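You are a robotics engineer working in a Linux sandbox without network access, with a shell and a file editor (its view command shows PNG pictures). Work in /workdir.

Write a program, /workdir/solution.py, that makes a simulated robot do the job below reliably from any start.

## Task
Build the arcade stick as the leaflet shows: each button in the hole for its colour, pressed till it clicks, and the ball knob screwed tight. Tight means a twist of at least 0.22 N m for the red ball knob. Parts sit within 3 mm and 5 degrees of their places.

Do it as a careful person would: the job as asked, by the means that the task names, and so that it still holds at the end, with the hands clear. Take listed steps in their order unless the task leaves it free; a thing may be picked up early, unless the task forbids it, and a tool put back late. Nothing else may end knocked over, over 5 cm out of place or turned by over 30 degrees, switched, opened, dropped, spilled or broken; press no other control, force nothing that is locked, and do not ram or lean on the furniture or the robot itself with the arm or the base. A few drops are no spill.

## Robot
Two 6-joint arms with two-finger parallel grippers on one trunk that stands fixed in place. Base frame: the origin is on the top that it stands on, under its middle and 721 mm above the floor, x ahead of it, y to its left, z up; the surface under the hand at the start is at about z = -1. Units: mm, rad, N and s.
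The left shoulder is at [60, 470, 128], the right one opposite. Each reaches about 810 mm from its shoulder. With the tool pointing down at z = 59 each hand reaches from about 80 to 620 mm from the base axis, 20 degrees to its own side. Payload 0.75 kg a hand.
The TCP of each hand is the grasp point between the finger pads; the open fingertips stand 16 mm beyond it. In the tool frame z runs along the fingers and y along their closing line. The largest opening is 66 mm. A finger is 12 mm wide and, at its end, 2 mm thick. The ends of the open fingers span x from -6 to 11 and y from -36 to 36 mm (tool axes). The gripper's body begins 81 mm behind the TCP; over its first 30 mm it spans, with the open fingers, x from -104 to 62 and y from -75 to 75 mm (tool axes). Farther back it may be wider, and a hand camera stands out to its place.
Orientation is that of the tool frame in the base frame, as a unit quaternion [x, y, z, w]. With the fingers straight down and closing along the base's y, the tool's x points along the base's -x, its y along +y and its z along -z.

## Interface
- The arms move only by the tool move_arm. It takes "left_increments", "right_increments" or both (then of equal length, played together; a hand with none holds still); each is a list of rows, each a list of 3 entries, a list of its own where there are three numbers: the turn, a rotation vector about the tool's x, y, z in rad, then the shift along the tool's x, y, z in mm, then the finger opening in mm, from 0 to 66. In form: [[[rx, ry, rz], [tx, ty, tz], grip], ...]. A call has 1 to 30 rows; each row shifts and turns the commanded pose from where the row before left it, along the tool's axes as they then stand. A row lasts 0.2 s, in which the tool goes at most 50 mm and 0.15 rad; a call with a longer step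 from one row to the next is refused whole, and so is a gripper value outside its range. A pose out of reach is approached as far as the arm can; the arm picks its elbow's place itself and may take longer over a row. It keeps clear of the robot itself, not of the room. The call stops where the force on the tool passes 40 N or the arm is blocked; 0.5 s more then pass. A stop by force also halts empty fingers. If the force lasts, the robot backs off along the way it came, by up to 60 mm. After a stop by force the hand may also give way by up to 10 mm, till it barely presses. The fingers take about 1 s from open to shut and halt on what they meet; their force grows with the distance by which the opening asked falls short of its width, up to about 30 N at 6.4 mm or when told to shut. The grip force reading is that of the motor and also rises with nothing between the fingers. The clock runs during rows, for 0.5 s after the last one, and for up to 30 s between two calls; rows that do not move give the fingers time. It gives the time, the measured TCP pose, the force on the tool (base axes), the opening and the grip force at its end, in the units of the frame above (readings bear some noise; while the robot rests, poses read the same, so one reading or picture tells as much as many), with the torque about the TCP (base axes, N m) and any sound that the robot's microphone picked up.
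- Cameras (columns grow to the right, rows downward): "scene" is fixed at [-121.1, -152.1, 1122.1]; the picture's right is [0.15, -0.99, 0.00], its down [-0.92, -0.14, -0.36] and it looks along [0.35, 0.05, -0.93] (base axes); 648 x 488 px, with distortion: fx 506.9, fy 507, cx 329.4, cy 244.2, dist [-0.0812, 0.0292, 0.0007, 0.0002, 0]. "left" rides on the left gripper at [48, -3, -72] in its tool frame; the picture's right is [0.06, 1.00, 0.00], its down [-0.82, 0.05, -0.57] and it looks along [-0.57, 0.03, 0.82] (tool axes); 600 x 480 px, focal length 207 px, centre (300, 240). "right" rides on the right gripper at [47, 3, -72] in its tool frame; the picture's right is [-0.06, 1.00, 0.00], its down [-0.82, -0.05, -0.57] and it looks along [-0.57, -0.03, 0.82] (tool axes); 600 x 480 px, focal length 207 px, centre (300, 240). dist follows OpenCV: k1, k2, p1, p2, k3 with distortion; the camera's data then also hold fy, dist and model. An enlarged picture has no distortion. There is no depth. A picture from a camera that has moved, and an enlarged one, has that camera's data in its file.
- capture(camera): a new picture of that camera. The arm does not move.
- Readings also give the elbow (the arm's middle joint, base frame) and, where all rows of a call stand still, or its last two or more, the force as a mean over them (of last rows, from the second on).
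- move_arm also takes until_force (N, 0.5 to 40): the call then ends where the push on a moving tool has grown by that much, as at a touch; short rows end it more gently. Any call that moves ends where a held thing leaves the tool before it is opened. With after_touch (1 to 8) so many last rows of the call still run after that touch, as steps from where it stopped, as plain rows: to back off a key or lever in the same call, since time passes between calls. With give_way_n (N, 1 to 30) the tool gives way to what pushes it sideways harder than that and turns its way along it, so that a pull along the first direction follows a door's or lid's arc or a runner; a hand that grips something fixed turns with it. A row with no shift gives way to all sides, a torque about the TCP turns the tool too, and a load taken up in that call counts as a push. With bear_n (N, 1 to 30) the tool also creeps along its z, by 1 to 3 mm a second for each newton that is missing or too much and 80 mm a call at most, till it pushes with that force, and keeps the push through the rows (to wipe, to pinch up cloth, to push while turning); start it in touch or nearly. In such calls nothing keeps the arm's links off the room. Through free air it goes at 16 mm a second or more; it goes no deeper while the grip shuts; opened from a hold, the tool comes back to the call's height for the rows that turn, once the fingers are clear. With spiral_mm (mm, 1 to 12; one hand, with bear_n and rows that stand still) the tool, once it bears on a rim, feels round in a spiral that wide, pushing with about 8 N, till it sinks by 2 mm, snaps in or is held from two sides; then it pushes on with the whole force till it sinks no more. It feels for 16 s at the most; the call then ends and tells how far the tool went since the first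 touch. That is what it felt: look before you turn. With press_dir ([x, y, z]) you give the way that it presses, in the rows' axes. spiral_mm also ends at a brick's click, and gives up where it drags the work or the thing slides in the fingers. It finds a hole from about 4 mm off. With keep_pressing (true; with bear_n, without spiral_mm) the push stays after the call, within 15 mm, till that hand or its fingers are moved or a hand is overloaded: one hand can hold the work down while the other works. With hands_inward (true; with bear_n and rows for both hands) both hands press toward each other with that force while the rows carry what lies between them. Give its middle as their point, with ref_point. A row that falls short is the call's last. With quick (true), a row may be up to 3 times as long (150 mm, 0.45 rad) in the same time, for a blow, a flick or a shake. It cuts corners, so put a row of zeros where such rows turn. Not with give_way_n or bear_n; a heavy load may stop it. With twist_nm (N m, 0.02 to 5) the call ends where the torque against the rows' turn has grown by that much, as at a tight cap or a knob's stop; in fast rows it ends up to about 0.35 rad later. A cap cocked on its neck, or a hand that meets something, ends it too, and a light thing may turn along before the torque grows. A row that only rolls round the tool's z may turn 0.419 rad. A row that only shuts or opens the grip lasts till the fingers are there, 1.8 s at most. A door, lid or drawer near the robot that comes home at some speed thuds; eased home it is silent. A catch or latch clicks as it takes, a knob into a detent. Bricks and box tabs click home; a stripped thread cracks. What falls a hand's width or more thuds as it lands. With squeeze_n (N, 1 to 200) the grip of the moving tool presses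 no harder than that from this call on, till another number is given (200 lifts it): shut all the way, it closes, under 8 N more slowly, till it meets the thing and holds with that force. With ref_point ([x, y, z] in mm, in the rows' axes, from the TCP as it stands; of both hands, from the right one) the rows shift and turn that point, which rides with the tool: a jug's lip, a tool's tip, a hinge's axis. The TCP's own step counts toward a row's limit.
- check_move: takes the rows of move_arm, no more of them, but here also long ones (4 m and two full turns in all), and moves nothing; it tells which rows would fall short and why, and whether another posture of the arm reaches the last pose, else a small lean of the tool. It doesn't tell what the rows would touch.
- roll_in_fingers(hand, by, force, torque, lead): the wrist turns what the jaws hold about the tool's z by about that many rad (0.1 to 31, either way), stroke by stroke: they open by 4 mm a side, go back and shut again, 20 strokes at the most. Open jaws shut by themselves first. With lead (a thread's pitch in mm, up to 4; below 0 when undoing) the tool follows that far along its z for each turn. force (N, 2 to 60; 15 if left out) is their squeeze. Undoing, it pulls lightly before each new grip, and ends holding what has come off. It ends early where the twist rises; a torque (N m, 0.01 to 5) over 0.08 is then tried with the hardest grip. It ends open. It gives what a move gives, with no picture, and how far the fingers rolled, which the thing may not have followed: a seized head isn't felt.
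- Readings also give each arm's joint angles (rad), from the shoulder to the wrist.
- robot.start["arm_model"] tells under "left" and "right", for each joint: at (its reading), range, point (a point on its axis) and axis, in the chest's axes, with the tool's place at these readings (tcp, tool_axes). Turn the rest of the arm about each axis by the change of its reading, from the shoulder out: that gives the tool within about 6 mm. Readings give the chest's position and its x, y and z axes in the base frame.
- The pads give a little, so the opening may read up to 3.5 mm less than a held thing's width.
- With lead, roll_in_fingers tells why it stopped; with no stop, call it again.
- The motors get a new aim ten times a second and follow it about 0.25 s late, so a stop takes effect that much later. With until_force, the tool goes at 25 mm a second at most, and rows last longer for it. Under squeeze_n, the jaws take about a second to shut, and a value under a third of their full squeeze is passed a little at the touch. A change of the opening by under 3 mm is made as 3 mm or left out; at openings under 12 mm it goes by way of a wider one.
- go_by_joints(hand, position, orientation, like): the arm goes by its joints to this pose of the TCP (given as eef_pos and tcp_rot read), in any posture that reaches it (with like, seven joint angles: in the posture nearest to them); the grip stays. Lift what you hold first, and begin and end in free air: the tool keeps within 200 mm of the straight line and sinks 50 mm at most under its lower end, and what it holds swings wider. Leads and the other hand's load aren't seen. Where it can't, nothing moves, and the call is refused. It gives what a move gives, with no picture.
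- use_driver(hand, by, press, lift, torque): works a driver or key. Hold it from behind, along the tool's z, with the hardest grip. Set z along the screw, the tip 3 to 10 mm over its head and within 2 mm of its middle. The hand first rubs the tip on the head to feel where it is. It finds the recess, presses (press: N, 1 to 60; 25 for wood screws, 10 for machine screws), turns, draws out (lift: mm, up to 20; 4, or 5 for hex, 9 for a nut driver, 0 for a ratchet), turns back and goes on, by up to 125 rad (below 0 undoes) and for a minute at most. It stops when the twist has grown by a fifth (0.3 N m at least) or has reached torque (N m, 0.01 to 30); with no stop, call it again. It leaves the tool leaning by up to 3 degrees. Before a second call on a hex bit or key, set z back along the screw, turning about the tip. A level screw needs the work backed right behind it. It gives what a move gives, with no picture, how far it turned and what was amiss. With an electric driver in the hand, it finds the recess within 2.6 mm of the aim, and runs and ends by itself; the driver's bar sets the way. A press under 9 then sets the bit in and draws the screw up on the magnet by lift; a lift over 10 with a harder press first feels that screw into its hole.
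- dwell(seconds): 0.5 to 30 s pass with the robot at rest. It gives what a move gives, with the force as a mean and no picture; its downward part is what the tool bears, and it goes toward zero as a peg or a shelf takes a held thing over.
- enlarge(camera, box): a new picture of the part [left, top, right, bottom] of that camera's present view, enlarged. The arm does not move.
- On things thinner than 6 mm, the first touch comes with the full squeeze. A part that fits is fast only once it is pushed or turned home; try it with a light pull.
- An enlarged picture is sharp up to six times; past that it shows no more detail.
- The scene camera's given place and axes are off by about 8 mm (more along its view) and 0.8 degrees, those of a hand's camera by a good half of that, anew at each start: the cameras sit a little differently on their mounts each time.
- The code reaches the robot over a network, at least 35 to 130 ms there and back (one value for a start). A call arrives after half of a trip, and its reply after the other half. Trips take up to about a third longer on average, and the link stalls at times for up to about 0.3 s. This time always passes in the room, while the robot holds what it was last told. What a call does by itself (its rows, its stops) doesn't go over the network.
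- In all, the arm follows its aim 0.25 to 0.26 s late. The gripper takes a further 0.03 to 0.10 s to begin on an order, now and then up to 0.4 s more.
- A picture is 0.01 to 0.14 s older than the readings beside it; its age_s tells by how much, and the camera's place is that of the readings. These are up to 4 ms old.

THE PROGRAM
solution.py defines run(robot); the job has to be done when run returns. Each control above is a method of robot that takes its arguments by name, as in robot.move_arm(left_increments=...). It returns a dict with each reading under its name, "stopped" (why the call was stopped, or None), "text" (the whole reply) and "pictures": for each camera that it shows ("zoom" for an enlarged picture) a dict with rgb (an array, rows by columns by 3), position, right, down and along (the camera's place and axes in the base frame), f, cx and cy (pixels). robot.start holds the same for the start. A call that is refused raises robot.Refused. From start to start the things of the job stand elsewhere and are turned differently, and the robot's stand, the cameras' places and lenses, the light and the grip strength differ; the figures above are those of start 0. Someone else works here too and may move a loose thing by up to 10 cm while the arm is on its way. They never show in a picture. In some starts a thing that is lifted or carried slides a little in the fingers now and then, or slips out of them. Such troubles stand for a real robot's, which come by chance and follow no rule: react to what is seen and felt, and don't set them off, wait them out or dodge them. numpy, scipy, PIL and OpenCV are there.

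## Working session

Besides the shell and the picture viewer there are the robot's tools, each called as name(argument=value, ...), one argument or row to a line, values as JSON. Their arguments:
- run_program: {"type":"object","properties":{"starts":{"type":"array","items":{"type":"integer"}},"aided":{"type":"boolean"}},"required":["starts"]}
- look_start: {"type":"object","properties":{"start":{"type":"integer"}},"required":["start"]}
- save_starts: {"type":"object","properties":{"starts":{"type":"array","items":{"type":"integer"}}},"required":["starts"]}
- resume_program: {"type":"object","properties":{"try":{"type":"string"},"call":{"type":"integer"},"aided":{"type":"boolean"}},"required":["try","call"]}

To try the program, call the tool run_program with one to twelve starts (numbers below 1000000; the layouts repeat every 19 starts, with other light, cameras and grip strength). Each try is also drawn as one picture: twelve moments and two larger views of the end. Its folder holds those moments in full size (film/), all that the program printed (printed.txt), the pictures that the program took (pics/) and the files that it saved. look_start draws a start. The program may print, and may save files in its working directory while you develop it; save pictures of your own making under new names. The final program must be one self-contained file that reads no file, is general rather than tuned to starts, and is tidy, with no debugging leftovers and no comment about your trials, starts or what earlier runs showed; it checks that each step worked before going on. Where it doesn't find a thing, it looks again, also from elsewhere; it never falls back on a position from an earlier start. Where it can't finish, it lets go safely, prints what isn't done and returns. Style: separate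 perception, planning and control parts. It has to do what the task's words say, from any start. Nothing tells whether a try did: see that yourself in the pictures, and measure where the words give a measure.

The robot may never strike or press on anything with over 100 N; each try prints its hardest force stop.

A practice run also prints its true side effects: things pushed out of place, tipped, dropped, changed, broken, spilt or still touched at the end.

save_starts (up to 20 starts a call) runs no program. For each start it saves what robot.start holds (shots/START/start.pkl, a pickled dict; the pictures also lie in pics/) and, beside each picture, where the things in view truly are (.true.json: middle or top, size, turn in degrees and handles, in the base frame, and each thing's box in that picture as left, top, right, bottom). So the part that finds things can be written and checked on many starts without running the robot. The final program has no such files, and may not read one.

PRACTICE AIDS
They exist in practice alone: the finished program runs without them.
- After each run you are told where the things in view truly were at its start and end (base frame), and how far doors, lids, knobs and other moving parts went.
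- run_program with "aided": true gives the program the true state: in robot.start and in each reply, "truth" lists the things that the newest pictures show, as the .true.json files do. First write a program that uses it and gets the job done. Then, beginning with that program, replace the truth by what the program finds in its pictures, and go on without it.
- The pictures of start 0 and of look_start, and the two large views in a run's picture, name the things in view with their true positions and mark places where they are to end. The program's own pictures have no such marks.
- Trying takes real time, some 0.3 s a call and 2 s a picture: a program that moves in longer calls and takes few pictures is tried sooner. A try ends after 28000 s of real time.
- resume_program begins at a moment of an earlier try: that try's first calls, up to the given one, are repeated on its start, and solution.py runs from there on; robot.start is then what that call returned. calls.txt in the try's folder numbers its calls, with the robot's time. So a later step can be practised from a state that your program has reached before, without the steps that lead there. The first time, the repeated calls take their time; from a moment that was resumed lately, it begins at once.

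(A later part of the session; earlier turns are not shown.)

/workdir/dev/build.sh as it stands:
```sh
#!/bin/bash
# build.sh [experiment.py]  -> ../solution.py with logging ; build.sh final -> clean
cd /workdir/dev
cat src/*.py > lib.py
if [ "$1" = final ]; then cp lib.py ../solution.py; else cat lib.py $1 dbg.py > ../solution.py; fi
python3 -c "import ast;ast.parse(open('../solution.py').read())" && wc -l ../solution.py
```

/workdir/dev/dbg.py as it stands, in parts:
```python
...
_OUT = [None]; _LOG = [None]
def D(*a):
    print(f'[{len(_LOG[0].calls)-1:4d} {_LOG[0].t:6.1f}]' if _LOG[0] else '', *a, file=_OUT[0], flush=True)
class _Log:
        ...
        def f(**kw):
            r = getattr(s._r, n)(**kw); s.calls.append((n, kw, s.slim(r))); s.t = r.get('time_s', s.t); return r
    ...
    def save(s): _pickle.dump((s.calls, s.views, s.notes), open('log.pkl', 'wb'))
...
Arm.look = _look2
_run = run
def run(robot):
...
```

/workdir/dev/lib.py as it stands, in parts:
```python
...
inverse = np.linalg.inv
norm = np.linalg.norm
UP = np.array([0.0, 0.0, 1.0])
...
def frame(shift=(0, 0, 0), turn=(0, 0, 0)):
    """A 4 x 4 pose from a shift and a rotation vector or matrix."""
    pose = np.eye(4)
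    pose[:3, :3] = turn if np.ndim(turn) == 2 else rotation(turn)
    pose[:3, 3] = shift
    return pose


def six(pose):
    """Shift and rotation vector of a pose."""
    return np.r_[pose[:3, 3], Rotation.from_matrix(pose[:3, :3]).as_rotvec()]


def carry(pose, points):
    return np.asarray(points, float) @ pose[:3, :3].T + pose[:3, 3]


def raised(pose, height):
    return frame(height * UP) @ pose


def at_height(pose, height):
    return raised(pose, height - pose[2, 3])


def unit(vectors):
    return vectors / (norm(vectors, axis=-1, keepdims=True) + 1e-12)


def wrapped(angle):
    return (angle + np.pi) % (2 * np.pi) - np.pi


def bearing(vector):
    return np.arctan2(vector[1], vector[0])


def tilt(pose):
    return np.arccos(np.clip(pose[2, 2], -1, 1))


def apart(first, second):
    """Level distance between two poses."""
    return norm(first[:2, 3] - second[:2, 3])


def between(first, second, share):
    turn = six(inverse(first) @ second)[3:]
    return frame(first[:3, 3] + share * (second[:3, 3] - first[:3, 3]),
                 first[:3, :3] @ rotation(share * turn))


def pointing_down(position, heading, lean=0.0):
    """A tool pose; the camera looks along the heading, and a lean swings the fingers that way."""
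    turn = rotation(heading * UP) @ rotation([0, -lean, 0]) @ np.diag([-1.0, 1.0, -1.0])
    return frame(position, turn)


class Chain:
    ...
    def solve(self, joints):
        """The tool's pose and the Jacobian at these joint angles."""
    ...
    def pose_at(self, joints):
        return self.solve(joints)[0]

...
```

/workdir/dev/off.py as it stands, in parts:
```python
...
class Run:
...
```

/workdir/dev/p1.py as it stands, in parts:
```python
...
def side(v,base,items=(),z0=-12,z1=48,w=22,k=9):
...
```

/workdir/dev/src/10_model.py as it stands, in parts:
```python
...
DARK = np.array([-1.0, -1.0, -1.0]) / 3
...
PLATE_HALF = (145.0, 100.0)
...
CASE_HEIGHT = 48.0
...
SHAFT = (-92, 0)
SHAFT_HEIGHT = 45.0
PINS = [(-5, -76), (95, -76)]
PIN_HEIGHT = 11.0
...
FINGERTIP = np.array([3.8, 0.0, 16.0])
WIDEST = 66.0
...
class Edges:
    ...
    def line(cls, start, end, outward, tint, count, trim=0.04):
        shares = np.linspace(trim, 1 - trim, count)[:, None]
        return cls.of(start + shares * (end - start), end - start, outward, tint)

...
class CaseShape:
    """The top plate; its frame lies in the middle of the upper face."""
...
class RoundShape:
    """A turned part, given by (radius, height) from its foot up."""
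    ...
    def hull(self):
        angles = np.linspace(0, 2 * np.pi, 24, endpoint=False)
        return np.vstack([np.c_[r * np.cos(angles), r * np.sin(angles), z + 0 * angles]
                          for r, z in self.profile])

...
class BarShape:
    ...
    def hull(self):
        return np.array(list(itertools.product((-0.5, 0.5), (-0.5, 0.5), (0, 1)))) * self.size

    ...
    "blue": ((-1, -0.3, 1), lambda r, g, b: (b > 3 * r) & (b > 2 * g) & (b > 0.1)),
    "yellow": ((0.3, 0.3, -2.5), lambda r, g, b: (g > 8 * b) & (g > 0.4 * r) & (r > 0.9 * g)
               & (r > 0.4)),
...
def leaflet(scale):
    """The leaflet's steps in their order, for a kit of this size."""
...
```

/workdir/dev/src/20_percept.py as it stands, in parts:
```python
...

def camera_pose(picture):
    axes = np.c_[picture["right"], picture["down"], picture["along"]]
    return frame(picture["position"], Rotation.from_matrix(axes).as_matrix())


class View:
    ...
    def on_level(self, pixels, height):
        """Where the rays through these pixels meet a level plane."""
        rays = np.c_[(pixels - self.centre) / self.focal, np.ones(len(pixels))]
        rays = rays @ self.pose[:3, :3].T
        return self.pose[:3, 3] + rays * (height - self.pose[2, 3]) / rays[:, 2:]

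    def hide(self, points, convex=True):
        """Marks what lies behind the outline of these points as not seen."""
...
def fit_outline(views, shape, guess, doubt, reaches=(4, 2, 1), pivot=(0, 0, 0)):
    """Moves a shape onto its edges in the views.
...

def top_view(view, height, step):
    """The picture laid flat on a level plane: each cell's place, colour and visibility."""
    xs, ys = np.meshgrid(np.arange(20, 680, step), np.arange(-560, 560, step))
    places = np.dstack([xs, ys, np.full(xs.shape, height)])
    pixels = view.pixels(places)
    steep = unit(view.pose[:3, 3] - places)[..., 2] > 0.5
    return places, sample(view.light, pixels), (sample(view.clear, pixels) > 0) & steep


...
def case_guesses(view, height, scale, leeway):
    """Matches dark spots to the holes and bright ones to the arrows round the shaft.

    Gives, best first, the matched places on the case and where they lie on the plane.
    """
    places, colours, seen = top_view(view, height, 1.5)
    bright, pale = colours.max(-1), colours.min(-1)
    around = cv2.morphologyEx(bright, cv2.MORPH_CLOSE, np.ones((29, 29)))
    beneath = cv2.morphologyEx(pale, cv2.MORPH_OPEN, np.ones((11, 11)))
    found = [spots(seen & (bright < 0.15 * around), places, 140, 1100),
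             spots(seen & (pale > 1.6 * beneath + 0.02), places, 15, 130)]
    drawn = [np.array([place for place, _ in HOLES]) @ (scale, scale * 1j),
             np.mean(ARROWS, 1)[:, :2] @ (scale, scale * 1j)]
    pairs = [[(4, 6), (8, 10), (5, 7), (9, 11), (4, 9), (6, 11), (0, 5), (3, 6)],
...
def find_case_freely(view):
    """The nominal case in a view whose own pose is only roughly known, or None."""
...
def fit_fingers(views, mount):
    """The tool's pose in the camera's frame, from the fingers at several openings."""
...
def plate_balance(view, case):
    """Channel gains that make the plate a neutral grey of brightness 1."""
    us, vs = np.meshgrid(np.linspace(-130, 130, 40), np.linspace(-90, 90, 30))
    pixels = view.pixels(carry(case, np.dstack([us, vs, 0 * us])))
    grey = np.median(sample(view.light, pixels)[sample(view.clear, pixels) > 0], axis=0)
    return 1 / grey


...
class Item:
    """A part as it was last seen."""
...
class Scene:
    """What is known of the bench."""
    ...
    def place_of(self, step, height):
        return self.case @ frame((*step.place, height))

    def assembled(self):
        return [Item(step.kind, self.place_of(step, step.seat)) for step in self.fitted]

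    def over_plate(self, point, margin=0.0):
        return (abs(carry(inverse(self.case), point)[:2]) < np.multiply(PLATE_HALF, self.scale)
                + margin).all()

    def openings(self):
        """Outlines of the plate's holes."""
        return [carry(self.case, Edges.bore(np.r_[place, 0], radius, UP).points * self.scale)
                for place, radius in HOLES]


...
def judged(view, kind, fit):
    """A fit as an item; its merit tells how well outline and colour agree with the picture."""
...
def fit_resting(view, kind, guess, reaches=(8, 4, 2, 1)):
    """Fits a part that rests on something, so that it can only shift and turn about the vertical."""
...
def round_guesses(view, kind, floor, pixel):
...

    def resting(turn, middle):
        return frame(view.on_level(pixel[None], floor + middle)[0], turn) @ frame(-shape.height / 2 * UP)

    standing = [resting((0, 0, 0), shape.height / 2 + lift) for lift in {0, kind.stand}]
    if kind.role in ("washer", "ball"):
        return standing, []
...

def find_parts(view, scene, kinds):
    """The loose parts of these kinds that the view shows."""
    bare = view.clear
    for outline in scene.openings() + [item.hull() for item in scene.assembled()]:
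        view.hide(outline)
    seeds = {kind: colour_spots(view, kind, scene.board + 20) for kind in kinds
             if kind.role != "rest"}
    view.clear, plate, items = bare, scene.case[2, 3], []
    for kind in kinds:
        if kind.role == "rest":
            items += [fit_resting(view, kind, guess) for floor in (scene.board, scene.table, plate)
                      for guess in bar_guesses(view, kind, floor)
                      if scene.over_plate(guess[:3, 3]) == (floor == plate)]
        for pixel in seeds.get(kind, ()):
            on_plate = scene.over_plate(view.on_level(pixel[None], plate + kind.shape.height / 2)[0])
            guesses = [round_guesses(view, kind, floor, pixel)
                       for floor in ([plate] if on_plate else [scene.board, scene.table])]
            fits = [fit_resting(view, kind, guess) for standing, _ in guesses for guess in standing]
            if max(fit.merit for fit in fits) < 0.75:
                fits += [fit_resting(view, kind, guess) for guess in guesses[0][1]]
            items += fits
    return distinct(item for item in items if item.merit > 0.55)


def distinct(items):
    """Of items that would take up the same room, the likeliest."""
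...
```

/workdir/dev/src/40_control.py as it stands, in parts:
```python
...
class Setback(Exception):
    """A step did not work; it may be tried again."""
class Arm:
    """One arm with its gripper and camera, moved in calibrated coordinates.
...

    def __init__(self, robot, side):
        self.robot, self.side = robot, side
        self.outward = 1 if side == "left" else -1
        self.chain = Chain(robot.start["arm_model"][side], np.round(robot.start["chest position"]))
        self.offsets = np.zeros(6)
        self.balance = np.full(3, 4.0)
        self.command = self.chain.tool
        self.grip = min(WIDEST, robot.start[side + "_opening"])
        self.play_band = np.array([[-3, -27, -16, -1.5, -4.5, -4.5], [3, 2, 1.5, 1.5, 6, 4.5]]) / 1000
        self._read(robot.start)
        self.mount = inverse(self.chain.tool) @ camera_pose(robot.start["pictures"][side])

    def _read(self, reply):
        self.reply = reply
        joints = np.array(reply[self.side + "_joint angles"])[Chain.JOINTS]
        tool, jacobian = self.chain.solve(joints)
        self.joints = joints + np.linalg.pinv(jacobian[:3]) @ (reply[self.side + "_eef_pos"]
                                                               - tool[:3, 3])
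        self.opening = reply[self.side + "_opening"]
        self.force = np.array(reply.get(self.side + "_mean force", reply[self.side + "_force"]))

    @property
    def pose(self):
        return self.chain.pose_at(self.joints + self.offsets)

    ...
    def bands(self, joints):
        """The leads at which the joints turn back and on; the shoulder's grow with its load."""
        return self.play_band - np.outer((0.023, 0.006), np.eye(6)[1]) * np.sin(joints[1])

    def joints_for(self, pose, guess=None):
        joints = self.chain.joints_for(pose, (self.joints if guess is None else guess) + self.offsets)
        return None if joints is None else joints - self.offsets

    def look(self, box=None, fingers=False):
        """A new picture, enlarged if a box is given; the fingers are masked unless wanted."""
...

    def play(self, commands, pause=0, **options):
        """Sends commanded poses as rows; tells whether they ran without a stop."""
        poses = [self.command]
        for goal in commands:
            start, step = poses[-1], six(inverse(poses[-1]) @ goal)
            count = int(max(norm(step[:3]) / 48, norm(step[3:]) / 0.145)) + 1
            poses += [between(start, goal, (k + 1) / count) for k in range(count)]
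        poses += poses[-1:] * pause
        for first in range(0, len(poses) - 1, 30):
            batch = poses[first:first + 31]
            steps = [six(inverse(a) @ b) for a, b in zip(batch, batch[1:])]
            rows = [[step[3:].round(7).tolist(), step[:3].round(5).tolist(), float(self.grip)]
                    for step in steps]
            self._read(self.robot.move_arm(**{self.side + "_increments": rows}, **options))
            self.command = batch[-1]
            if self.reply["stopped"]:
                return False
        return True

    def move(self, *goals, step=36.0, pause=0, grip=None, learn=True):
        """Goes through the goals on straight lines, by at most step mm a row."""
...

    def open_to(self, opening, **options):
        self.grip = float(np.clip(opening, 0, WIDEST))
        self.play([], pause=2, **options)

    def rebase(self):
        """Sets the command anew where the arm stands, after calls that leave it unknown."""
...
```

View /workdir/dev/t.png

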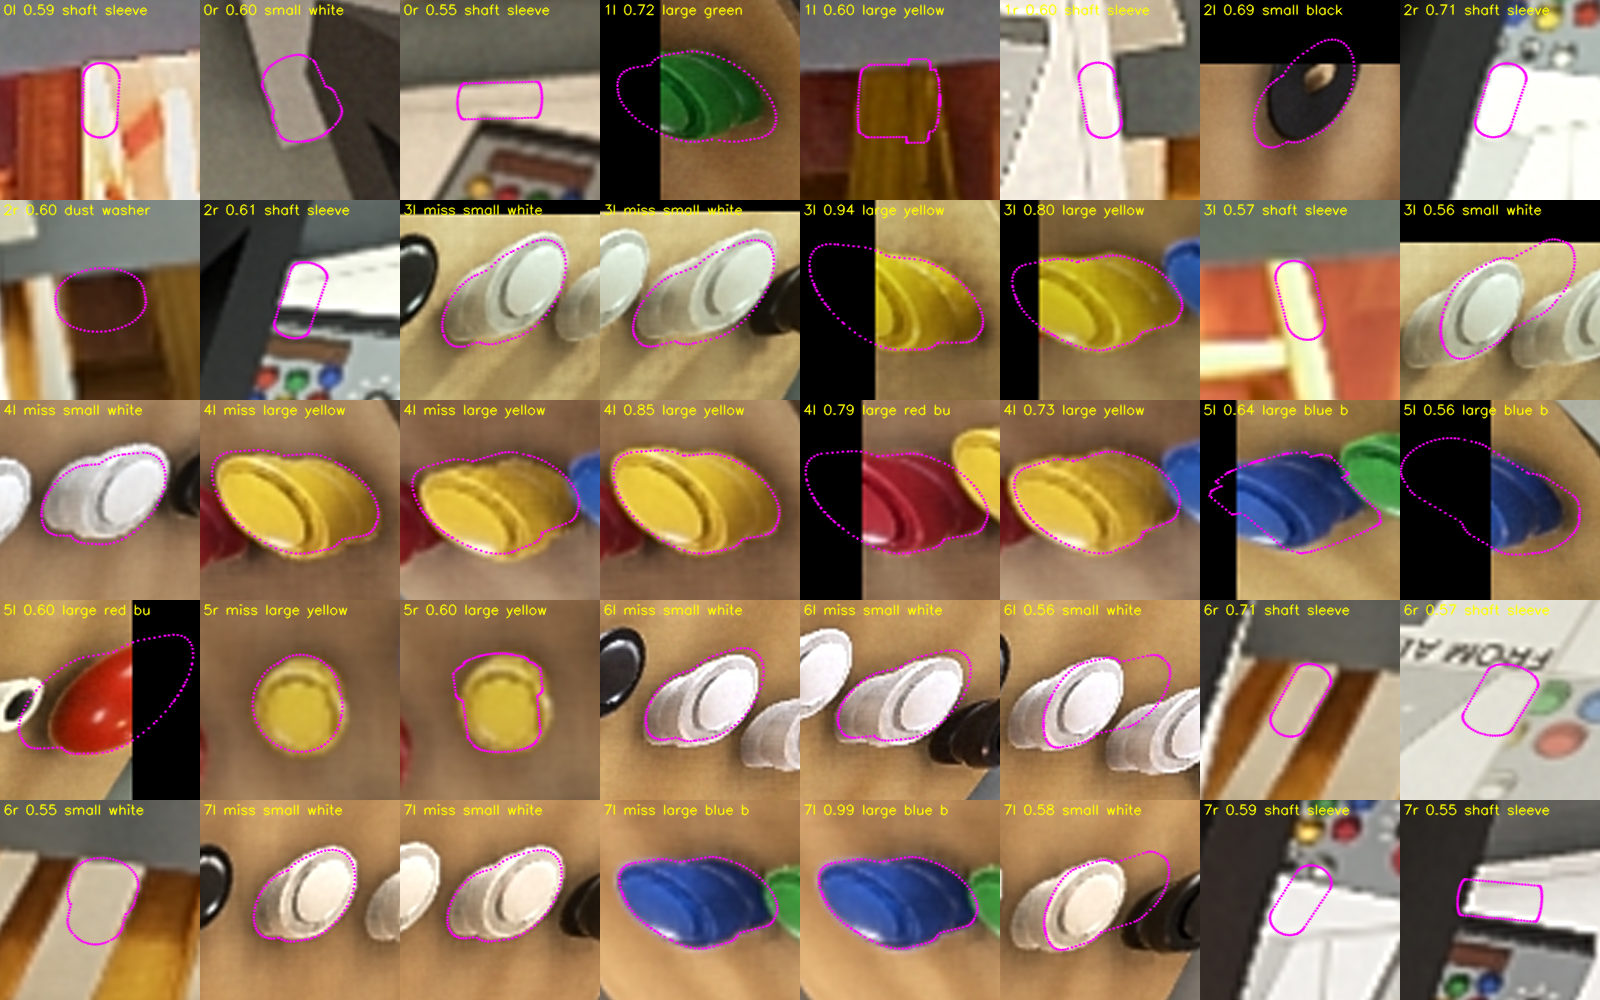

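```bash
cd /workdir/dev && python3 - <<'E'
s=open('src/20_percept.py').read()
s=s.replace('def top_view(view, height, step):','def top_view(view, height, step, slant=0.8):').replace('[..., 2] > 0.5\n    return places','[..., 2] > np.cos(slant)\n    return places').replace('top_view(view, height, 1.5)','top_view(view, height, 1.5, 1.05)').replace('np.arange(20, 680, step)','np.arange(20, 620, step)')
s=s.replace('''    def resting(turn, middle):
        return frame(view.on_level(pixel[None], floor + middle)[0], turn) @ frame(-shape.height / 2 * UP)

    standing = [resting((0, 0, 0), shape.height / 2 + lift) for lift in {0, kind.stand}]
''','''    def resting(turn, height, share=0.5):
        point = view.on_level(pixel[None], floor + height)[0]
        return frame(point, turn) @ frame(-shape.height * share * UP)

    standing = [resting((0, 0, 0), shape.height * share + lift, share)
                for lift in {0, kind.stand} for share in (0.5, 0.9)]
''')
s=s.replace('def find_parts(view, scene, kinds):\n    """The loose parts of these kinds that the view shows."""','def find_parts(view, scene, kinds, fallen=False):\n    """The loose parts of these kinds that the view shows; fallen ones only if asked for."""')
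s=s.replace("if max(fit.merit for fit in fits) < 0.75:","if fallen and max(fit.merit for fit in fits) < 0.85:").replace("item.merit > 0.55)","item.merit > 0.6)")
s+='''

def refit_loose(view, scene, item):
    """An item as a near view shows it, standing on whichever floor suits its apparent size."""
    floors = [scene.case[2, 3]] if scene.over_plate(item.middle) else [scene.board, scene.table]
    foot, eye, fits = item.hull()[:, 2].min(), view.pose[:3, 3], []
    for floor, lift in itertools.product(floors, {0, item.kind.stand}):
        shift = (item.middle - eye) * (floor + lift - foot) / (item.middle - eye)[2]
        fits.append(fit_resting(view, item.kind, frame(shift) @ item.pose, (8, 4, 2, 1, 0.6)))
        fits.append(fit_resting(view, item.kind, raised(item.pose, shift[2]), (8, 4, 2, 1, 0.6)))
    return max(fits, key=lambda fit: fit.merit)


def refit_held(view, kind, tool, hold):
    """A part between the fingers: it can slide along them and swing about their closing line."""
    turns = (0, 0, 0) if kind.role == "ball" else (0.02, 0.12, 0.02 * (kind.role == "rest"))
    best = None
    for slide, swing in itertools.product((0, 5, 10), (0, 0.3, -0.3)):
        waist = frame(kind.waist * UP)
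        guess = raised(tool @ hold, -slide) @ waist @ frame(turn=(0, swing, 0)) @ inverse(waist)
        if swing and kind.role == "ball":
            continue
        item = judged(view, kind, fit_outline([view], kind.shape, guess, (3, 1, 3, *turns),
                                              (4, 2, 1, 0.6), kind.waist * UP))
        if best is None or item.merit > best.merit + 0.05:
            best = item
        if best.merit > 0.85:
            break
    return best


def refit_case(view, scene, guess, reaches=(5, 2, 1)):
    """The case as a calibrated camera shows it near a guess, or None."""
    bare = view.clear
    for step in scene.fitted:
        view.hide(Item(step.kind, guess @ frame((*step.place, step.seat))).hull())
    fit = fit_outline([view], CaseShape(scene.scale), guess, (8, 8, 0.7, 0.003, 0.003, 0.06), reaches)
    view.clear = bare
    return fit if fit.matched >= 40 and fit.support > 0.55 else None


def find_case_again(view, scene):
    """The case anywhere in a calibrated camera's view, or None."""
    height, fits = scene.case[2, 3], []
    for model, marks in case_guesses(view, height, scene.scale, 0.06)[:12]:
        turn, shift = np.linalg.lstsq(np.c_[model, np.ones(len(model))], marks, rcond=None)[0]
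        guess = frame((shift.real, shift.imag, height), np.angle(turn) * UP)
        fits.append(refit_case(view, scene, guess, (8, 4, 2, 1)))
    return max(filter(None, fits), key=lambda fit: fit.matched * fit.support, default=None)
'''
open('src/20_percept.py','w').write(s)
s=open('src/10_model.py').read()
s=s.replace("(0.3, 0.3, -2.5)","(0.3, 0.5, -1.8)")
open('src/10_model.py','w').write(s)
E
cat > src/30_plan.py <<'E'


# ======================================================================================
# Planning
# ======================================================================================

HOVER = 32.0            # a hand looks at a part from this far over its grip
CARRY_CLEARANCE = 16.0  # room left under a travelling hand or its load
STANDS = [((0, 0), 60, 700), ((60, 470), 75, 160), ((60, -470), 75, 160)]


@dataclass
class Grip:
    """How a hand takes or holds a part: the tool's heading and its lean against the part."""

    heading: float
    lean: float
    cost: float = 0.0


def column(centre, radius, low, high):
    """Points on an upright cylinder."""
    heights = np.linspace(low, high, int((high - low) / max(6, radius / 3)) + 2)
    return RoundShape([(radius, z) for z in heights], DARK).hull() + (*centre[:2], 0)


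def surface_points(item):
    if item.kind.role != "rest":
        return item.hull()
    grid = itertools.product(np.linspace(-0.5, 0.5, 29), np.linspace(-0.5, 0.5, 5), (0, 1))
    return carry(item.pose, np.array(list(grid)) * item.kind.shape.size)


def obstacles(scene, without=None):
    """What a hand must keep clear of, as one cloud of points for each thing."""
    scale, plate = scene.scale, scene.case[2, 3]
    grid = itertools.product(np.linspace(-1, 1, 49), np.linspace(-1, 1, 35), (0,))
    clouds = [carry(scene.case, np.array(list(grid)) * (*PLATE_HALF, 0) * scale)]
    for place, height in [(SHAFT, SHAFT_HEIGHT)] + [(pin, PIN_HEIGHT) for pin in PINS]:
        clouds.append(column(carry(scene.case, np.r_[place, 0] * scale), 4.5, plate,
                             plate + height * scale))
    return clouds + [surface_points(item) for item in scene.loose + scene.assembled()
                     if item is not without]


def room_round_hand(points, tool, opening):
    """About how far the nearest of the points is from the hand."""
    x, y, z = carry(inverse(tool), points).T
    up, out = FINGERTIP[2] - z, abs(y) - opening / 2
    finger = np.max([-up, -out, (out - 1.9 - 0.44 * up) * 0.9, x - 8.7 - 0.2 * up,
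                     (-1.1 - 0.38 * up - x) * 0.93, up - 100], axis=0)
    knuckle = np.max([42 - up, -out, out - 42, x - 22, -40 - x, up - 100], axis=0)
    body = np.max([97 - up, abs(y) - 78, x - 62, -104 - x, up - 220], axis=0)
    camera = np.max([72 - up, abs(y) - 28, x - 85, 20 - x, up - 140], axis=0)
    return min(finger.min(), knuckle.min(), body.min(), camera.min())


def crowding(clouds, tool, opening):
    """A cost that grows as the hand, here or on its way down, gets near things."""
    rooms = np.array([min(room_round_hand(cloud, raised(tool, height), opening) for height in (0, 25))
                      for cloud in clouds])
    stands = np.array([room_round_hand(column(centre, radius, 0, height), tool, WIDEST)
                       for centre, radius, height in STANDS])
    return (np.sum(np.exp(-np.maximum(rooms, -4) / 2.5)) * 6
            + np.sum(np.exp(-np.maximum(stands, -40) / 10)) * 6)


def radial_heading(arm, point):
    return bearing(point - arm.chain.shoulder)


def reaches(arm, pose):
    """Whether the arm gets there with its elbow still bent and its wrist off the stops."""
    radial = radial_heading(arm, pose[:3, 3])
    roll = wrapped(bearing(np.cross(pose[:3, 1], UP)) - radial)
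    joints = arm.joints_for(pose, np.array([-radial, 0.3, 1.4, 0, 1.4, roll]))
    return joints is not None and 0.42 < joints[2] < 2.9 and joints[4] > 0.35 and abs(joints[5]) < 2.4


def hold_for(kind, lean):
    """A part's pose in the tool frame when it is gripped as planned."""
    depth = max(kind.waist - kind.tips - 4.9 * abs(np.sin(lean)), 1.0) / np.cos(lean)
    along = 0.0 if kind.role == "ball" else FINGERTIP[0] - 0.1 * depth
    return (frame((along, 0, FINGERTIP[2] - depth))
            @ inverse(pointing_down(kind.waist * UP, 0, lean)))


def tool_for(position, heading, hold):
    """The tool's pose at which a held part stands upright at a position."""
    return frame(position, heading * UP) @ inverse(hold)


def headings_for(arm, kind, pose):
    if kind.role == "rest":
        return wrapped(bearing(pose[:, 0]) + np.array([0, np.pi]))
    return radial_heading(arm, pose[:3, 3]) + np.radians(np.arange(-120, 121, 10))


def best_grip(arm, kind, pose, hold, clouds, margin, rise, liked):
    """The heading at which a hand best holds an upright part at a pose, with its cost, or None.

    The fingers open by margin beyond the part, and the hand has to reach rise mm over it.
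    """
    options = []
    for heading in headings_for(arm, kind, pose):
        tool = tool_for(pose[:3, 3], heading, hold)
        if reaches(arm, tool) and reaches(arm, raised(tool, rise)):
            cost = crowding(clouds, tool, 2 * kind.shape.radius + margin)
            options.append((cost + 0.7 * wrapped(heading - liked) ** 2, heading))
    return min(options, default=None)


def pick_heading(arm, scene, item, lean):
    """The heading for taking an upright part, or None; the hand's bulk is kept off the far edge."""
    liked = (radial_heading(arm, item.middle) - 2 * arm.outward * np.pi / 2) / 3
    best = best_grip(arm, item.kind, item.pose, hold_for(item.kind, lean), obstacles(scene, item),
                     14, HOVER, liked)
    return best[1] if best and best[0] < 25 else None


def place_heading(arm, scene, kind, pose, hold, rise):
    best = best_grip(arm, kind, pose, hold, obstacles(scene), 8, rise,
                     radial_heading(arm, pose[:3, 3]))
    return best and best[1]


def fitting_heading(arm, scene, step, hold):
    return place_heading(arm, scene, step.kind, scene.place_of(step, step.seat + 1), hold,
                         step.entry - step.seat + 18)


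def plan_direct(arms, scene, item, step, leans):
    """An arm and a grip that take the item straight to its place, or None."""
    for lean, arm in itertools.product(leans, arms):
        heading = pick_heading(arm, scene, item, lean)
        if heading is not None and fitting_heading(arm, scene, step,
                                                   hold_for(item.kind, lean)) is not None:
            return arm, Grip(heading, lean)
    return None


def free_spot(arms, scene, item):
    """A bare place on the plate for putting an item down within reach of the arms."""
    things = np.vstack(obstacles(scene, item)[1:] + scene.openings())[:, :2]

    def cost(spot):
        room = norm(things - spot[:2], axis=1).min() - item.kind.shape.radius
        stretch = max(norm((spot - arm.chain.shoulder)[:2]) for arm in arms)
        return max(stretch, 500) / 40 + 30 * np.exp(-room / 8)

    places = itertools.product(np.arange(-115, 116, 10), np.arange(-72, 73, 8), (0,))
    return frame(min(carry(scene.case, np.array(list(places)) * scene.scale), key=cost))


def looking_at(arm, target, distance, heading, lean=0.0, ahead=0.12):
    """A tool pose whose camera has the target the angle ahead off the tool's axis."""
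    tool = pointing_down((0, 0, 0), heading, lean)
    tool = tool @ frame(-arm.mount[:3, 3] - distance * np.array([-np.sin(ahead), 0, np.cos(ahead)]))
    axis = unit(np.cross(target - arm.chain.shoulder, UP))
    poses = [frame(target, swing * axis) @ tool for swing in np.arange(0, 1, 0.08)]
    return next((pose for pose in poses if reaches(arm, raised(pose, 15))), None)


def within_reach(arm, pose):
    """The pose, drawn in toward the shoulder as far as it must be."""
    inward = unit((arm.chain.shoulder - pose[:3, 3]) * (1, 1, 0))
    poses = [frame(inward * pull) @ pose for pull in range(0, 200, 4)]
    return next((near for near in poses if reaches(arm, near)), pose)


def route(arm, scene, goal, load=None):
    """Waypoints to a goal that take the hand and its load over whatever is on the way."""
    start = arm.pose
    lowest = carry(start, FINGERTIP)[2] - 3
    width = 55.0
    if load:
        lowest = min(lowest, load.hull()[:, 2].min())
        width = max(width, norm((load.hull() - start[:3, 3])[:, :2], axis=1).max() + 15)
    points = np.vstack(obstacles(scene))
    way, offsets = (goal - start)[:2, 3], points[:, :2] - start[:2, 3]
    shares = np.clip(offsets @ way / (way @ way + 1e-9), 0, 1)
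    near = norm(offsets - shares[:, None] * way, axis=1) < width
    top = points[near, 2].max(initial=scene.board + 36 * scene.scale)
    height = top + CARRY_CLEARANCE + start[2, 3] - lowest
    return [within_reach(arm, at_height(pose, height)) for pose in (start, goal)
            if pose[2, 3] < height - 2] + [goal]
E
python3 - <<'E'
s=open('/workdir/dev/src/40_control.py').read()
s=s.replace('''        self._read(robot.start)
        self.mount''','''        self.sounds = ""
        self.load = None
        self._read(robot.start)
        self.mount''')
s=s.replace('''        self.opening = reply[self.side + "_opening"]
''','''        self.opening = reply[self.side + "_opening"]
        self.sounds += " ".join(str(value) for key, value in reply.items() if "sound" in key)
''')
s=s.replace('''    def play(self, commands''','''    def look_closely(self, points, margin):
        """An enlarged picture that shows the points with so many mm round them."""
        local = carry(inverse(self.pose @ self.mount), points)
        pixels = self.lens[1:] + self.lens[0] * local[:, :2] / np.maximum(local[:, 2:], 20)
        size = np.ptp(pixels, axis=0) + 2 * margin * self.lens[0] / local[:, 2].mean()
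        half = np.clip(max(size / (600, 480)), 0.25, 0.9) * np.array([300, 240])
        middle = np.clip((pixels.min(0) + pixels.max(0)) / 2, half, (600, 480) - half)
        return self.look(np.r_[middle - half, middle + half].round().astype(int).tolist())

    def play(self, commands''')
s=s.replace('''camera_pose(robot.start["pictures"][side])
''','''camera_pose(picture)
        self.lens = np.array([picture["f"], picture["cx"], picture["cy"]])
''').replace('''        self._read(robot.start)
''','''        self._read(robot.start)
        picture = robot.start["pictures"][side]
''')
s=s.replace('''    def open_to(self''','''    def settle(self, goal, point=FINGERTIP, sideways=0.5, upward=1.5, tries=5):
        """Corrects the hand till a point of the tool is near its place at the goal."""
        for _ in range(tries):
            miss = carry(self.pose, point) - carry(goal, point)
            if norm(miss[:2]) < sideways and abs(miss[2]) < upward:
                return
            self.move(goal)

    def push(self, force):
        """Changes the command so that a hand in touch bears straight down with about this force."""
        jacobian = self.chain.solve(self.joints)[1]
        missing = self.force - force * UP
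        lever = self.pose[:3, :3] @ FINGERTIP
        torques = jacobian.T @ np.r_[missing, np.cross(lever, missing)] / 1000
        goal = self.chain.pose_at(self.joints + self.lead + torques / self.STIFFNESS)
        self.play([between(self.command, goal, share) for share in (0.5, 1)], pause=2)

    def relax(self):
        """Takes the load off the motors, so that the hand rests where it is."""
        if self.reply["stopped"]:
            self.rebase()
        else:
            self.play([self.chain.pose_at(self.joints + self.bands(self.joints).mean(0))])

    def open_to(self''')
s=s.replace('''    def __init__(self, robot, side):''','''    STIFFNESS = np.array([300.0, 380.0, 800.0, 130.0, 130.0, 60.0])  # N m per rad

    def __init__(self, robot, side):''')
s+='''
    def roll(self, **options):
        self._read(self.robot.roll_in_fingers(hand=self.side, **options))
        self.grip = min(self.opening, WIDEST)
        return self.reply
'''
open('/workdir/dev/src/40_control.py','w').write(s)
E
cat > src/50_job.py <<'E'


# ======================================================================================
# The job
# ======================================================================================

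@dataclass
class Load:
    """A part in a hand, with its pose in the tool frame."""

    kind: Kind
    hold: np.ndarray


class Job:
    """Looks, takes and fits, one step of the leaflet after the other."""

    def __init__(self, robot):
        self.arms = {side: Arm(robot, side) for side in ("left", "right")}
        self.scene = None
        self.steps = []
        self.kinds = []

    # ---------------------------------------------------------------- getting ready

    def prepare(self):
        for arm in self.arms.values():
            arm.rebase()
        found = {}
        for arm in (self.arms["right"], self.arms["left"]):
            self.make_way_for(arm)
            found[arm] = self.calibrate(arm)
        self.join_frames(found)
        self.steps = leaflet(self.scene.scale)
        self.kinds = list(dict.fromkeys(step.kind for step in self.steps))

    def park(self, arm):
        goal = pointing_down((250, arm.outward * 380, 210), -arm.outward * 0.6)
        if norm((arm.pose - goal)[:3, 3]) > 30:
            arm.move(within_reach(arm, at_height(arm.pose, max(arm.pose[2, 3], 170))), goal)

    def make_way_for(self, arm):
        for other in self.arms.values():
            if other is not arm:
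                self.park(other)

    def calibrate(self, arm):
        """Finds the camera's mount from the fingers, then the joints' errors from the case."""
        for x, y in ((280, 0), (370, 0), (200, 0), (280, 100), (280, -100)):
            arm.move(looking_at(arm, np.array([x, y, CASE_HEIGHT]), 280, 0))
            views = []
            for opening in (8, 36, 64):
                arm.open_to(opening)
                views.append(arm.look([120, 130, 480, 418], fingers=True))
            fingers = fit_fingers(views, arm.mount)
            if fingers.support < 0.6:
                continue
            arm.mount = inverse(fingers.pose)
            sightings = self.sight_case(arm)
            if len(sightings) < 6:
                continue
            result = calibrate(arm.chain, fingers, sightings)
            if np.median(result.misfit) < 3:
                arm.offsets, arm.mount = result.offsets, result.mount
                return result
        raise Setback("the case was not found")

    def sight_case(self, arm):
        """Looks at the case from where the hand is and from seven other postures."""
        sightings, case, stay = [], None, 0
        for posture in (None, (290, 0, 0.45), (210, -0.9, 0.25), (200, 0, 0), (330, 0.2, 0.7),
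                        (190, 0, 0.45), (200, 1.05, 0.25), (190, 1.7, -0.1)):
            if posture:
                distance, turn, lean = posture
                middle = np.r_[case[:2, 3], CASE_HEIGHT]
                goal = looking_at(arm, middle, distance,
                                  radial_heading(arm, middle) + arm.outward * turn, lean)
                if goal is None:
                    continue
                arm.move(at_height(goal, max(goal[2, 3], 150)), pause=1)
            view = arm.look()
            fit = find_case_freely(view)
            if fit is None and case is None:
                break
            if fit:
                stay += case is not None and apart(case, fit.pose) > 28
                if case is None:
                    arm.balance = arm.balance * plate_balance(view, fit.pose)
                case = fit.pose
                sightings.append((view.joints, inverse(view.pose) @ case, stay))
        return sightings

    def join_frames(self, found):
        """Turns each arm's frame about its waist so that both have the case at one place."""
        swings = [np.cross(arm.chain.axes[0], result.case[:3, 3] - arm.chain.shoulder)[:2]
                  for arm, result in found.items()]
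        first, second = (result.case for result in found.values())
        turns = np.linalg.solve(np.c_[swings[0], -swings[1]], (second - first)[:2, 3])
        for arm, turn in zip(found, turns):
            arm.offsets[0] += turn
        waist = frame(arm.chain.shoulder)
        case = waist @ frame(turn=arm.chain.axes[0] * turn) @ inverse(waist) @ second
        self.scene = Scene(at_height(case, (first + second)[2, 3] / 2),
                           np.mean([result.scale for result in found.values()]))

    # ---------------------------------------------------------------- looking

    def travel(self, arm, goal, **options):
        self.make_way_for(arm)
        load = arm.load and Item(arm.load.kind, arm.pose @ arm.load.hold)
        arm.move(*route(arm, self.scene, goal, load), **options)

    def survey(self, arm, place, distance=310, kinds=None, fallen=False):
        """Looks down on a place and notes the loose parts there."""
        goal = looking_at(arm, np.array([*place, self.scene.board]), distance,
                          -arm.outward * 1.5, ahead=0.08)
        if goal is None:
            return
        self.travel(arm, goal, grip=WIDEST, pause=1)
        view = arm.look([100, 0, 500, 320])
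        self.scene.loose = distinct(self.scene.loose
                                    + find_parts(view, self.scene, kinds or self.kinds, fallen))

    def find(self, kind):
        """A loose part of this kind; looks for one if none is known."""
        home = self.arms[kind.side]
        for places in ((), ((290, 230), (290, 360)), ((290, 60), (420, 280), (170, 280))):
            for x, y in places:
                self.survey(home, (x, home.outward * y))
            items = [item for item in self.scene.loose if item.kind is kind]
            if items:
                return max(items, key=lambda item: item.merit - abs(item.pose[1, 3]) / 500)
        raise Setback(f"no {kind.name} was found")

    def recheck(self, arm, item, margin):
        """Looks at a loose part from close by and notes where it is."""
        seen = refit_loose(arm.look_closely(item.hull(), margin), self.scene, item)
        if seen.merit < 0.55:
            self.scene.loose.remove(item)
            raise Setback(f"the {item.kind.name} is not where it was")
        item.pose, item.merit = seen.pose, seen.merit

    def check_load(self, arm):
        """Looks at the part in the hand and notes how it sits."""
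        load = arm.load
        self.feel_load(arm)
        view = arm.look_closely(carry(arm.pose @ load.hold, load.kind.shape.hull()), 12)
        seen = refit_held(view, load.kind, arm.pose, load.hold)
        if seen.merit > 0.5:
            load.hold = inverse(arm.pose) @ seen.pose

    def feel_load(self, arm):
        kind = arm.load.kind
        if arm.opening < 2 * kind.shape.radius - 9:
            arm.load = None
            raise Setback(f"the {kind.name} is not in the fingers")

    def check_case(self, arm, step):
        """Looks at the case near a step's place; tells whether it is about where it was."""
        view = arm.look()
        if arm.load:
            view.hide(carry(arm.pose @ arm.load.hold, arm.load.kind.shape.hull()))
        fit = refit_case(view, self.scene, self.scene.case)
        if fit:
            place = frame((*step.place, 0))
            self.scene.case = frame((fit.pose @ place)[:3, 3],
                                    bearing(fit.pose[:, 0]) * UP) @ inverse(place)
        return fit is not None

    def find_case(self, arm):
        """Looks for the case after it has been moved."""
        middle = self.scene.case[:3, 3]
        for shift in ((0, 0), (90, 0), (-70, 0), (0, 100), (0, -100)):
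            goal = looking_at(arm, middle + (*shift, 0), 320, -arm.outward * 0.2, ahead=0.04)
            if goal is None:
                continue
            self.travel(arm, goal, pause=1)
            view = arm.look()
            if arm.load:
                view.hide(carry(arm.pose @ arm.load.hold, arm.load.kind.shape.hull()))
            fit = find_case_again(view, self.scene)
            if fit:
                self.scene.case = frame(fit.pose[:3, 3], bearing(fit.pose[:, 0]) * UP)
                return
        raise Setback("the case was not found")

    # ---------------------------------------------------------------- taking

    def take(self, arm, item, grip):
        kind, hold = item.kind, hold_for(item.kind, grip.lean)

        def tool():
            heading = grip.heading
            if kind.role == "rest":
                heading += wrapped(2 * (bearing(item.pose[:, 0]) - heading)) / 2
            return tool_for(item.pose[:3, 3], heading, hold)

        self.travel(arm, raised(tool(), HOVER), grip=2 * kind.shape.radius + 14, pause=1)
        self.recheck(arm, item, 20)
        arm.move(raised(tool(), 10), raised(tool(), 1), step=10, pause=1)
        self.recheck(arm, item, 10)
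        arm.settle(raised(tool(), 0.7), sideways=1.0, upward=1.0)
        arm.open_to(0)
        arm.load = Load(kind, inverse(arm.pose) @ tool() @ hold)
        arm.load.hold[1, 3] = 0
        self.scene.loose.remove(item)
        arm.move(raised(tool(), HOVER), step=12)
        self.check_load(arm)

    def let_go(self, arm, rise=HOVER):
        kind = arm.load.kind
        arm.relax()
        arm.open_to(2 * kind.shape.radius + 7)
        arm.load = None
        arm.move(raised(arm.pose, 14), within_reach(arm, raised(arm.pose, rise)), step=14)

    def put_down(self, arm, spot):
        load = arm.load
        heading = place_heading(arm, self.scene, load.kind, spot, load.hold, 20)
        if heading is None:
            raise Setback("no place to put the part down")
        self.travel(arm, raised(tool_for(spot[:3, 3], heading, load.hold), 16), pause=1)
        self.check_load(arm)
        arm.move(raised(tool_for(spot[:3, 3], heading, load.hold), -2), step=6, learn=False)
        self.scene.loose.append(Item(load.kind, frame((*(arm.pose @ load.hold)[:2, 3], spot[2, 3]),
                                                      heading * UP)))
        self.let_go(arm)

    def fetch(self, step):
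        """Gets the step's part into a hand that reaches its place."""
        for _ in range(3):
            item = self.find(step.kind)
            arms = sorted(self.arms.values(), key=lambda arm: norm(arm.chain.shoulder - item.middle))
            staged = self.scene.over_plate(item.middle)
            plan = plan_direct(arms, self.scene, item, step, (0, 0.2, 0.35, 0.5) if staged else (0, 0.2))
            if plan:
                self.take(plan[0], item, plan[1])
                return plan[0]
            spot = free_spot(arms, self.scene, item)
            self.take(arms[0], item, Grip(pick_heading(arms[0], self.scene, item, 0), 0))
            self.put_down(arms[0], spot)
        raise Setback("out of reach")

    # ---------------------------------------------------------------- fitting

    def offer(self, arm, step):
        """Brings the held part just over its place; gives the tool's pose at a height of its foot."""
        load = arm.load
        for _ in range(3):
            heading = fitting_heading(arm, self.scene, step, load.hold)
            if heading is None:
                raise Setback("out of reach")

            def tool(height):
                place, turned = self.scene.place_of(step, height), heading
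                if load.kind.role == "rest":
                    turned += wrapped(2 * (bearing(place[:, 0]) - heading)) / 2
                return tool_for(place[:3, 3], turned, load.hold)

            aside = 0 if load.kind.role != "button" else 24
            ahead = frame(aside * np.array([np.cos(heading), np.sin(heading), 0]))
            self.travel(arm, within_reach(arm, ahead @ tool(step.entry + (22 if aside else 14))), pause=1)
            self.check_load(arm)
            if self.check_case(arm, step):
                return tool
            self.find_case(arm)
        raise Setback("the case was not found")

    def depth(self, arm):
        """The height of the held part's foot over the plate."""
        return (arm.pose @ arm.load.hold - self.scene.case)[2, 3]

    def enter(self, arm, step):
        for _ in range(4):
            tool = self.offer(arm, step)
            arm.move(tool(step.entry + 15), step=12)
            arm.move(tool(step.entry + 4), step=6)
            arm.settle(tool(step.entry + 3.5), arm.load.hold[:3, 3], upward=2)
            if step.kind.role == "ball":
                return tool
            arm.move(tool(step.entry - 8), step=3, learn=False)
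            if self.depth(arm) < step.entry - 4.5:
                return tool
        raise Setback("does not go in")

    def fit(self, step):
        arm = self.fetch(step)
        tool = self.enter(arm, step)
        role = step.kind.role
        arm.sounds = ""
        if role == "button":
            arm.move(tool(step.seat), step=4, learn=False)
            for force in (10, 17, 24, 30, 33):
                if "click" in arm.sounds or arm.reply["stopped"]:
                    break
                arm.push(force)
            self.let_go(arm)
        elif role == "rest":
            arm.move(tool(step.seat - 2), step=4, learn=False)
            arm.push(12)
            self.let_go(arm)
        elif role in ("washer", "sleeve"):
            arm.move(tool(26), step=4, learn=False)
            arm.move(tool(6), step=6, learn=False)
            self.let_go(arm, 55)
        else:
            raise SystemExit
        self.scene.fitted.append(step)

    def work(self):
        for step in self.steps:
            for attempt in range(4):
                if step in self.scene.fitted:
                    break
                try:
                    self.fit(step)
                except Setback as setback:
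                    print(f"{step.kind.name}: {setback}")
                    if any(arm.load for arm in self.arms.values()):
                        return


def run(robot):
    job = Job(robot)
    job.prepare()
    job.work()
E
python3 - <<'E'
s=open('/workdir/dev/dbg.py').read()
i=s.index('_run = run')
s=s[:i]+'''
import functools as _ft, io as _io, os as _os
def _hook(owner, name, after=None, before=None):
    g = globals(); f = g[name] if owner is None else getattr(owner, name)
    @_ft.wraps(f)
    def w(*a, **k):
        if before: before(*a, **k)
        r = f(*a, **k)
        if after:
            try: after(r, *a, **k)
            except Exception: D('HOOK', name, _tb.format_exc()[-300:])
        return r
    g.__setitem__(name, w) if owner is None else setattr(owner, name, w)
def _r(x, n=1): return np.round(np.asarray(x, float), n).tolist()
def _note(*a): _LOG[0].notes.append(a)
_JOB = [None]; _STEP = [None]
def _rel(a):
    j, st = _JOB[0], _STEP[0]
    if j is None or st is None: return ''
    P = carry(a.pose, a.load.hold[:3, 3] if a.load else FINGERTIP) - j.scene.place_of(st, 0)[:3, 3]
    return ('foot ' if a.load else 'tip ') + str(_r(P)) if norm(P[:2]) < 40 else ''
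def _snd(a): return {k: v for k, v in a.reply.items() if not k.startswith(('left', 'right', 'chest', 'text', 'pict', 'time', 'truth', 'arm_model')) and v} or ''
class _P(_pickle.Pickler):
    def persistent_id(s, o):
        if o is _LOG[0]: return 'robot'
        if isinstance(o, type) and globals().get(o.__name__) is o and o.__module__ == __name__: return o.__name__
class _U(_pickle.Unpickler):
    def persistent_load(s, p): return _LOG[0] if p == 'robot' else globals()[p]
_BASE = [0]
def _ckpt(job, step):
    _JOB[0], _STEP[0] = job, step; n = _BASE[0] + len(_LOG[0].calls) - 1
    with open(f'ck{n}.pkl', 'wb') as f: _P(f).dump(job)
    D('=== STEP', job.steps.index(step), step.kind.name, 'ck', n); _LOG[0].save()
_hook(Job, 'fit', before=_ckpt)
_hook(Setback, '__init__', before=lambda s, *a: D('SETBACK', *a))
_hook(None, 'fit_fingers', lambda r, v, m: D('fingers', r.shown, r.matched, _r(six(m @ r.pose) * [1, 1, 1, 1e3, 1e3, 1e3])))
_hook(None, 'find_case_freely', lambda r, v: r or D('NO CASE', v.id))
_hook(None, 'calibrate', lambda k, c, f, S: (D('cal', _r(k.offsets * 1e3), _r(six(k.case), 2), round(k.scale, 4), _r(k.misfit), [int(s[2]) for s in S]), _note('cal', vars(k), S, vars(f))))
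_hook(Job, 'prepare', lambda r, j: D('scene', _r(six(j.scene.case), 2), j.scene.scale, [_r(a.offsets[0] * 1e3) for a in j.arms.values()]))
_hook(None, 'find_parts', lambda r, v, sc, *a, **k: (D('parts', v.id, [(i.kind.name.replace(' button', ''), *_r(i.pose[:3, 3], 0), _r(i.merit, 2), *(['FALLEN'] * int(tilt(i.pose) > .3))) for i in r]), _note('parts', v.id, [(i.kind.name, i.pose, i.merit) for i in r], sc.scale, sc.case, len(sc.fitted))))
_hook(None, 'refit_loose', lambda r, v, sc, i: (D('loose', v.id, _r(r.merit, 2), 'd', _r((r.pose - i.pose)[:3, 3]), 'over board', _r(r.pose[2, 3] - sc.board)), _note('loose', v.id, [(i.kind.name, r.pose, r.merit)], sc.scale, sc.case, i.pose)))
def _held(r, v, k, tool, hold):
    h = inverse(tool) @ r.pose; D('held', v.id, _r(r.merit, 2), 'waist', _r(carry(h, k.waist * UP)), 'tilt', _r(np.degrees(h[:2, 2])), 'open', v.opening); _note('held', v.id, [(k.name, r.pose, r.merit)], _JOB[0].scene.scale, tool, hold)
_hook(None, 'refit_held', _held)
_hook(None, 'refit_case', lambda r, v, sc, g, *a: (D('case', v.id, r and (int(r.shown), r.matched, _r(six(inverse(g) @ r.pose) * [1, 1, 1, 1e3, 1e3, 1e3]))), _note('case', v.id, r.pose if r else g, sc.scale, len(sc.fitted), g)))
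_hook(Job, 'take', before=lambda j, a, i, g: D('take', a.side, _r(i.pose[:3, 3]), 'heading', _r(np.degrees(g.heading)), 'lean', _r(g.lean, 2)))
_hook(Arm, 'move', lambda r, a, *g, **k: _JOB[0] and D('  move', a.side[0], _r(a.pose[:3, 3], 0), 'err', _r((a.pose - g[-1])[:3, 3]), 'F', _r(a.force, 0), _rel(a), _snd(a)))
_hook(Arm, 'push', lambda r, a, f, *b, **k: D('  push', f, 'F', _r(a.force), _rel(a), _snd(a)))
_hook(Arm, 'relax', lambda r, a: D('  relax F', _r(a.force), _rel(a), _snd(a)))
_hook(Arm, 'open_to', lambda r, a, o, **k: _JOB[0] and D('  open', _r(o), a.opening, a.reply[a.side + '_grasp_force'], _rel(a), _snd(a)))
_hook(Arm, 'roll', lambda r, a, **k: D('  roll', k, _rel(a), [l for l in r['text'].split('\\n') if not l.startswith(('left', 'right', 'chest', 'time', 'truth'))], _snd(a)))
_run = run
def run(robot):
    _OUT[0] = open('out.txt', 'w'); r = _LOG[0] = _Log(robot); t = _time.time()
    try:
        if robot.start['time_s'] > 0 and 'RESUME' in globals():
            _BASE[0] = RESUME[1]; job = _JOB[0] = _U(open(f'/workdir/runs/{RESUME[0]}/ck{RESUME[1]}.pkl', 'rb')).load()
            globals().get('resumed', Job.work)(job)
        else: _run(r)
    except SystemExit: pass
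    except Exception: D(_tb.format_exc()); print(_tb.format_exc()[-700:])
    finally: r.save(); print('calls', len(r.calls), 'sim', r.t, 'real', round(_time.time() - t), 'cpu', round(_time.process_time()))
'''
open('/workdir/dev/dbg.py','w').write(s)
E
./build.sh; python3 - <<'E'
from off import *
import time
R=Run('009*')
class Rb: start=R.calls[0][2]
A=[Arm(Rb,h) for h in('left','right')]
for st in range(19):
    T={}
    for c in('scene','left','right'):
        for t in json.load(open(f'../shots/{st}/pics/000_{c}.true.json'))['things']: T[t['name'],tuple(t['centre'])]=t
    T=list(T.values());c=[t for t in T if 'case' in t['name']][0];s=c['size'][0]/290;z0=c['foot_top_z'][0]
    sc=Scene(frame((*c['centre'][:2],z0+48*s),np.radians(c['yaw'])*UP),s);L=leaflet(s)
    print(st,[int(norm((sc.place_of(x,0)[:3,3]-A[x.kind.side=='right'].chain.shoulder)[:2])) for x in L[:14]])
    if st==3:
        K={x.kind.name:x.kind for x in L};sc.loose=[Item(K[t['name']],frame((*t['centre'][:2],t['foot_top_z'][0]),np.radians(t['yaw'])*UP)) for t in T if t['name'] in K]
        t0=time.time();o=[]
        for x in L[:-1]:
            it=[i for i in sc.loose if i.kind is x.kind][0];p=plan_direct(A[::1 if x.kind.side=='left' else -1],sc,it,x,(0,.2));o.append(p and (int(np.degrees(p[1].heading)),p[1].lean,int(np.degrees(fitting_heading(p[0],sc,x,hold_for(x.kind,p[1].lean))))));sc.loose.remove(it);sc.fitted.append(x)
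        print(o,time.time()-t0,free_spot(A,sc,it)[:3,3],len(route(A[0],sc,pointing_down((200,200,60),0))))
E
```

```text
1627 ../solution.py
0 [528, 564, 601, 638, 554, 536, 511, 483, 525, 505, 478, 449, 561, 438]
1 [550, 579, 610, 641, 521, 486, 448, 409, 512, 475, 437, 397, 522, 447]
2 [489, 526, 563, 600, 530, 521, 505, 486, 495, 485, 467, 447, 573, 429]
3 [588, 625, 662, 700, 490, 465, 434, 401, 465, 437, 404, 369, 605, 487]
[(-77, 0.2, -69), None, None, None, (61, 0, 71), (70, 0, 86), (70, 0, 63), (52, 0, 59), (73, 0, 45), (69, 0, -18), (67, 0, 57), (63, 0, 54), (-86, 0.2, -82), (-74, 0, -24), (-79, 0, -64)] 6.64617919921875 [203.26   4.25  44.  ] 2
4 [584, 623, 662, 702, 549, 529, 502, 472, 517, 494, 465, 434, 601, 478]
5 [562, 603, 643, 683, 513, 502, 484, 463, 476, 463, 443, 421, 625, 480]
6 [531, 554, 578, 604, 556, 516, 476, 436, 558, 517, 477, 438, 463, 429]
7 [504, 540, 577, 614, 577, 557, 531, 502, 548, 527, 499, 468, 534, 411]
8 [562, 596, 631, 666, 557, 536, 510, 480, 530, 507, 479, 448, 572, 466]
9 [538, 569, 601, 633, 563, 531, 494, 455, 549, 514, 476, 436, 512, 432]
10 [513, 553, 592, 632, 592, 583, 567, 548, 553, 544, 526, 506, 572, 429]
11 [467, 502, 537, 573, 569, 534, 496, 456, 556, 520, 481, 440, 471, 365]
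12 [552, 588, 624, 661, 518, 493, 463, 430, 494, 467, 435, 400, 572, 455]
13 [545, 577, 610, 644, 540, 512, 479, 445, 521, 491, 457, 421, 542, 446]
14 [586, 624, 662, 700, 560, 537, 508, 476, 530, 505, 473, 439, 589, 476]
15 [542, 574, 606, 639, 519, 488, 453, 416, 505, 472, 436, 398, 535, 443]
16 [517, 554, 592, 629, 527, 512, 490, 466, 496, 479, 455, 430, 575, 440]
17 [495, 530, 566, 602, 556, 535, 508, 478, 530, 507, 478, 447, 531, 408]
18 [536, 570, 604, 638, 492, 457, 419, 379, 483, 446, 407, 367, 534, 436]
```

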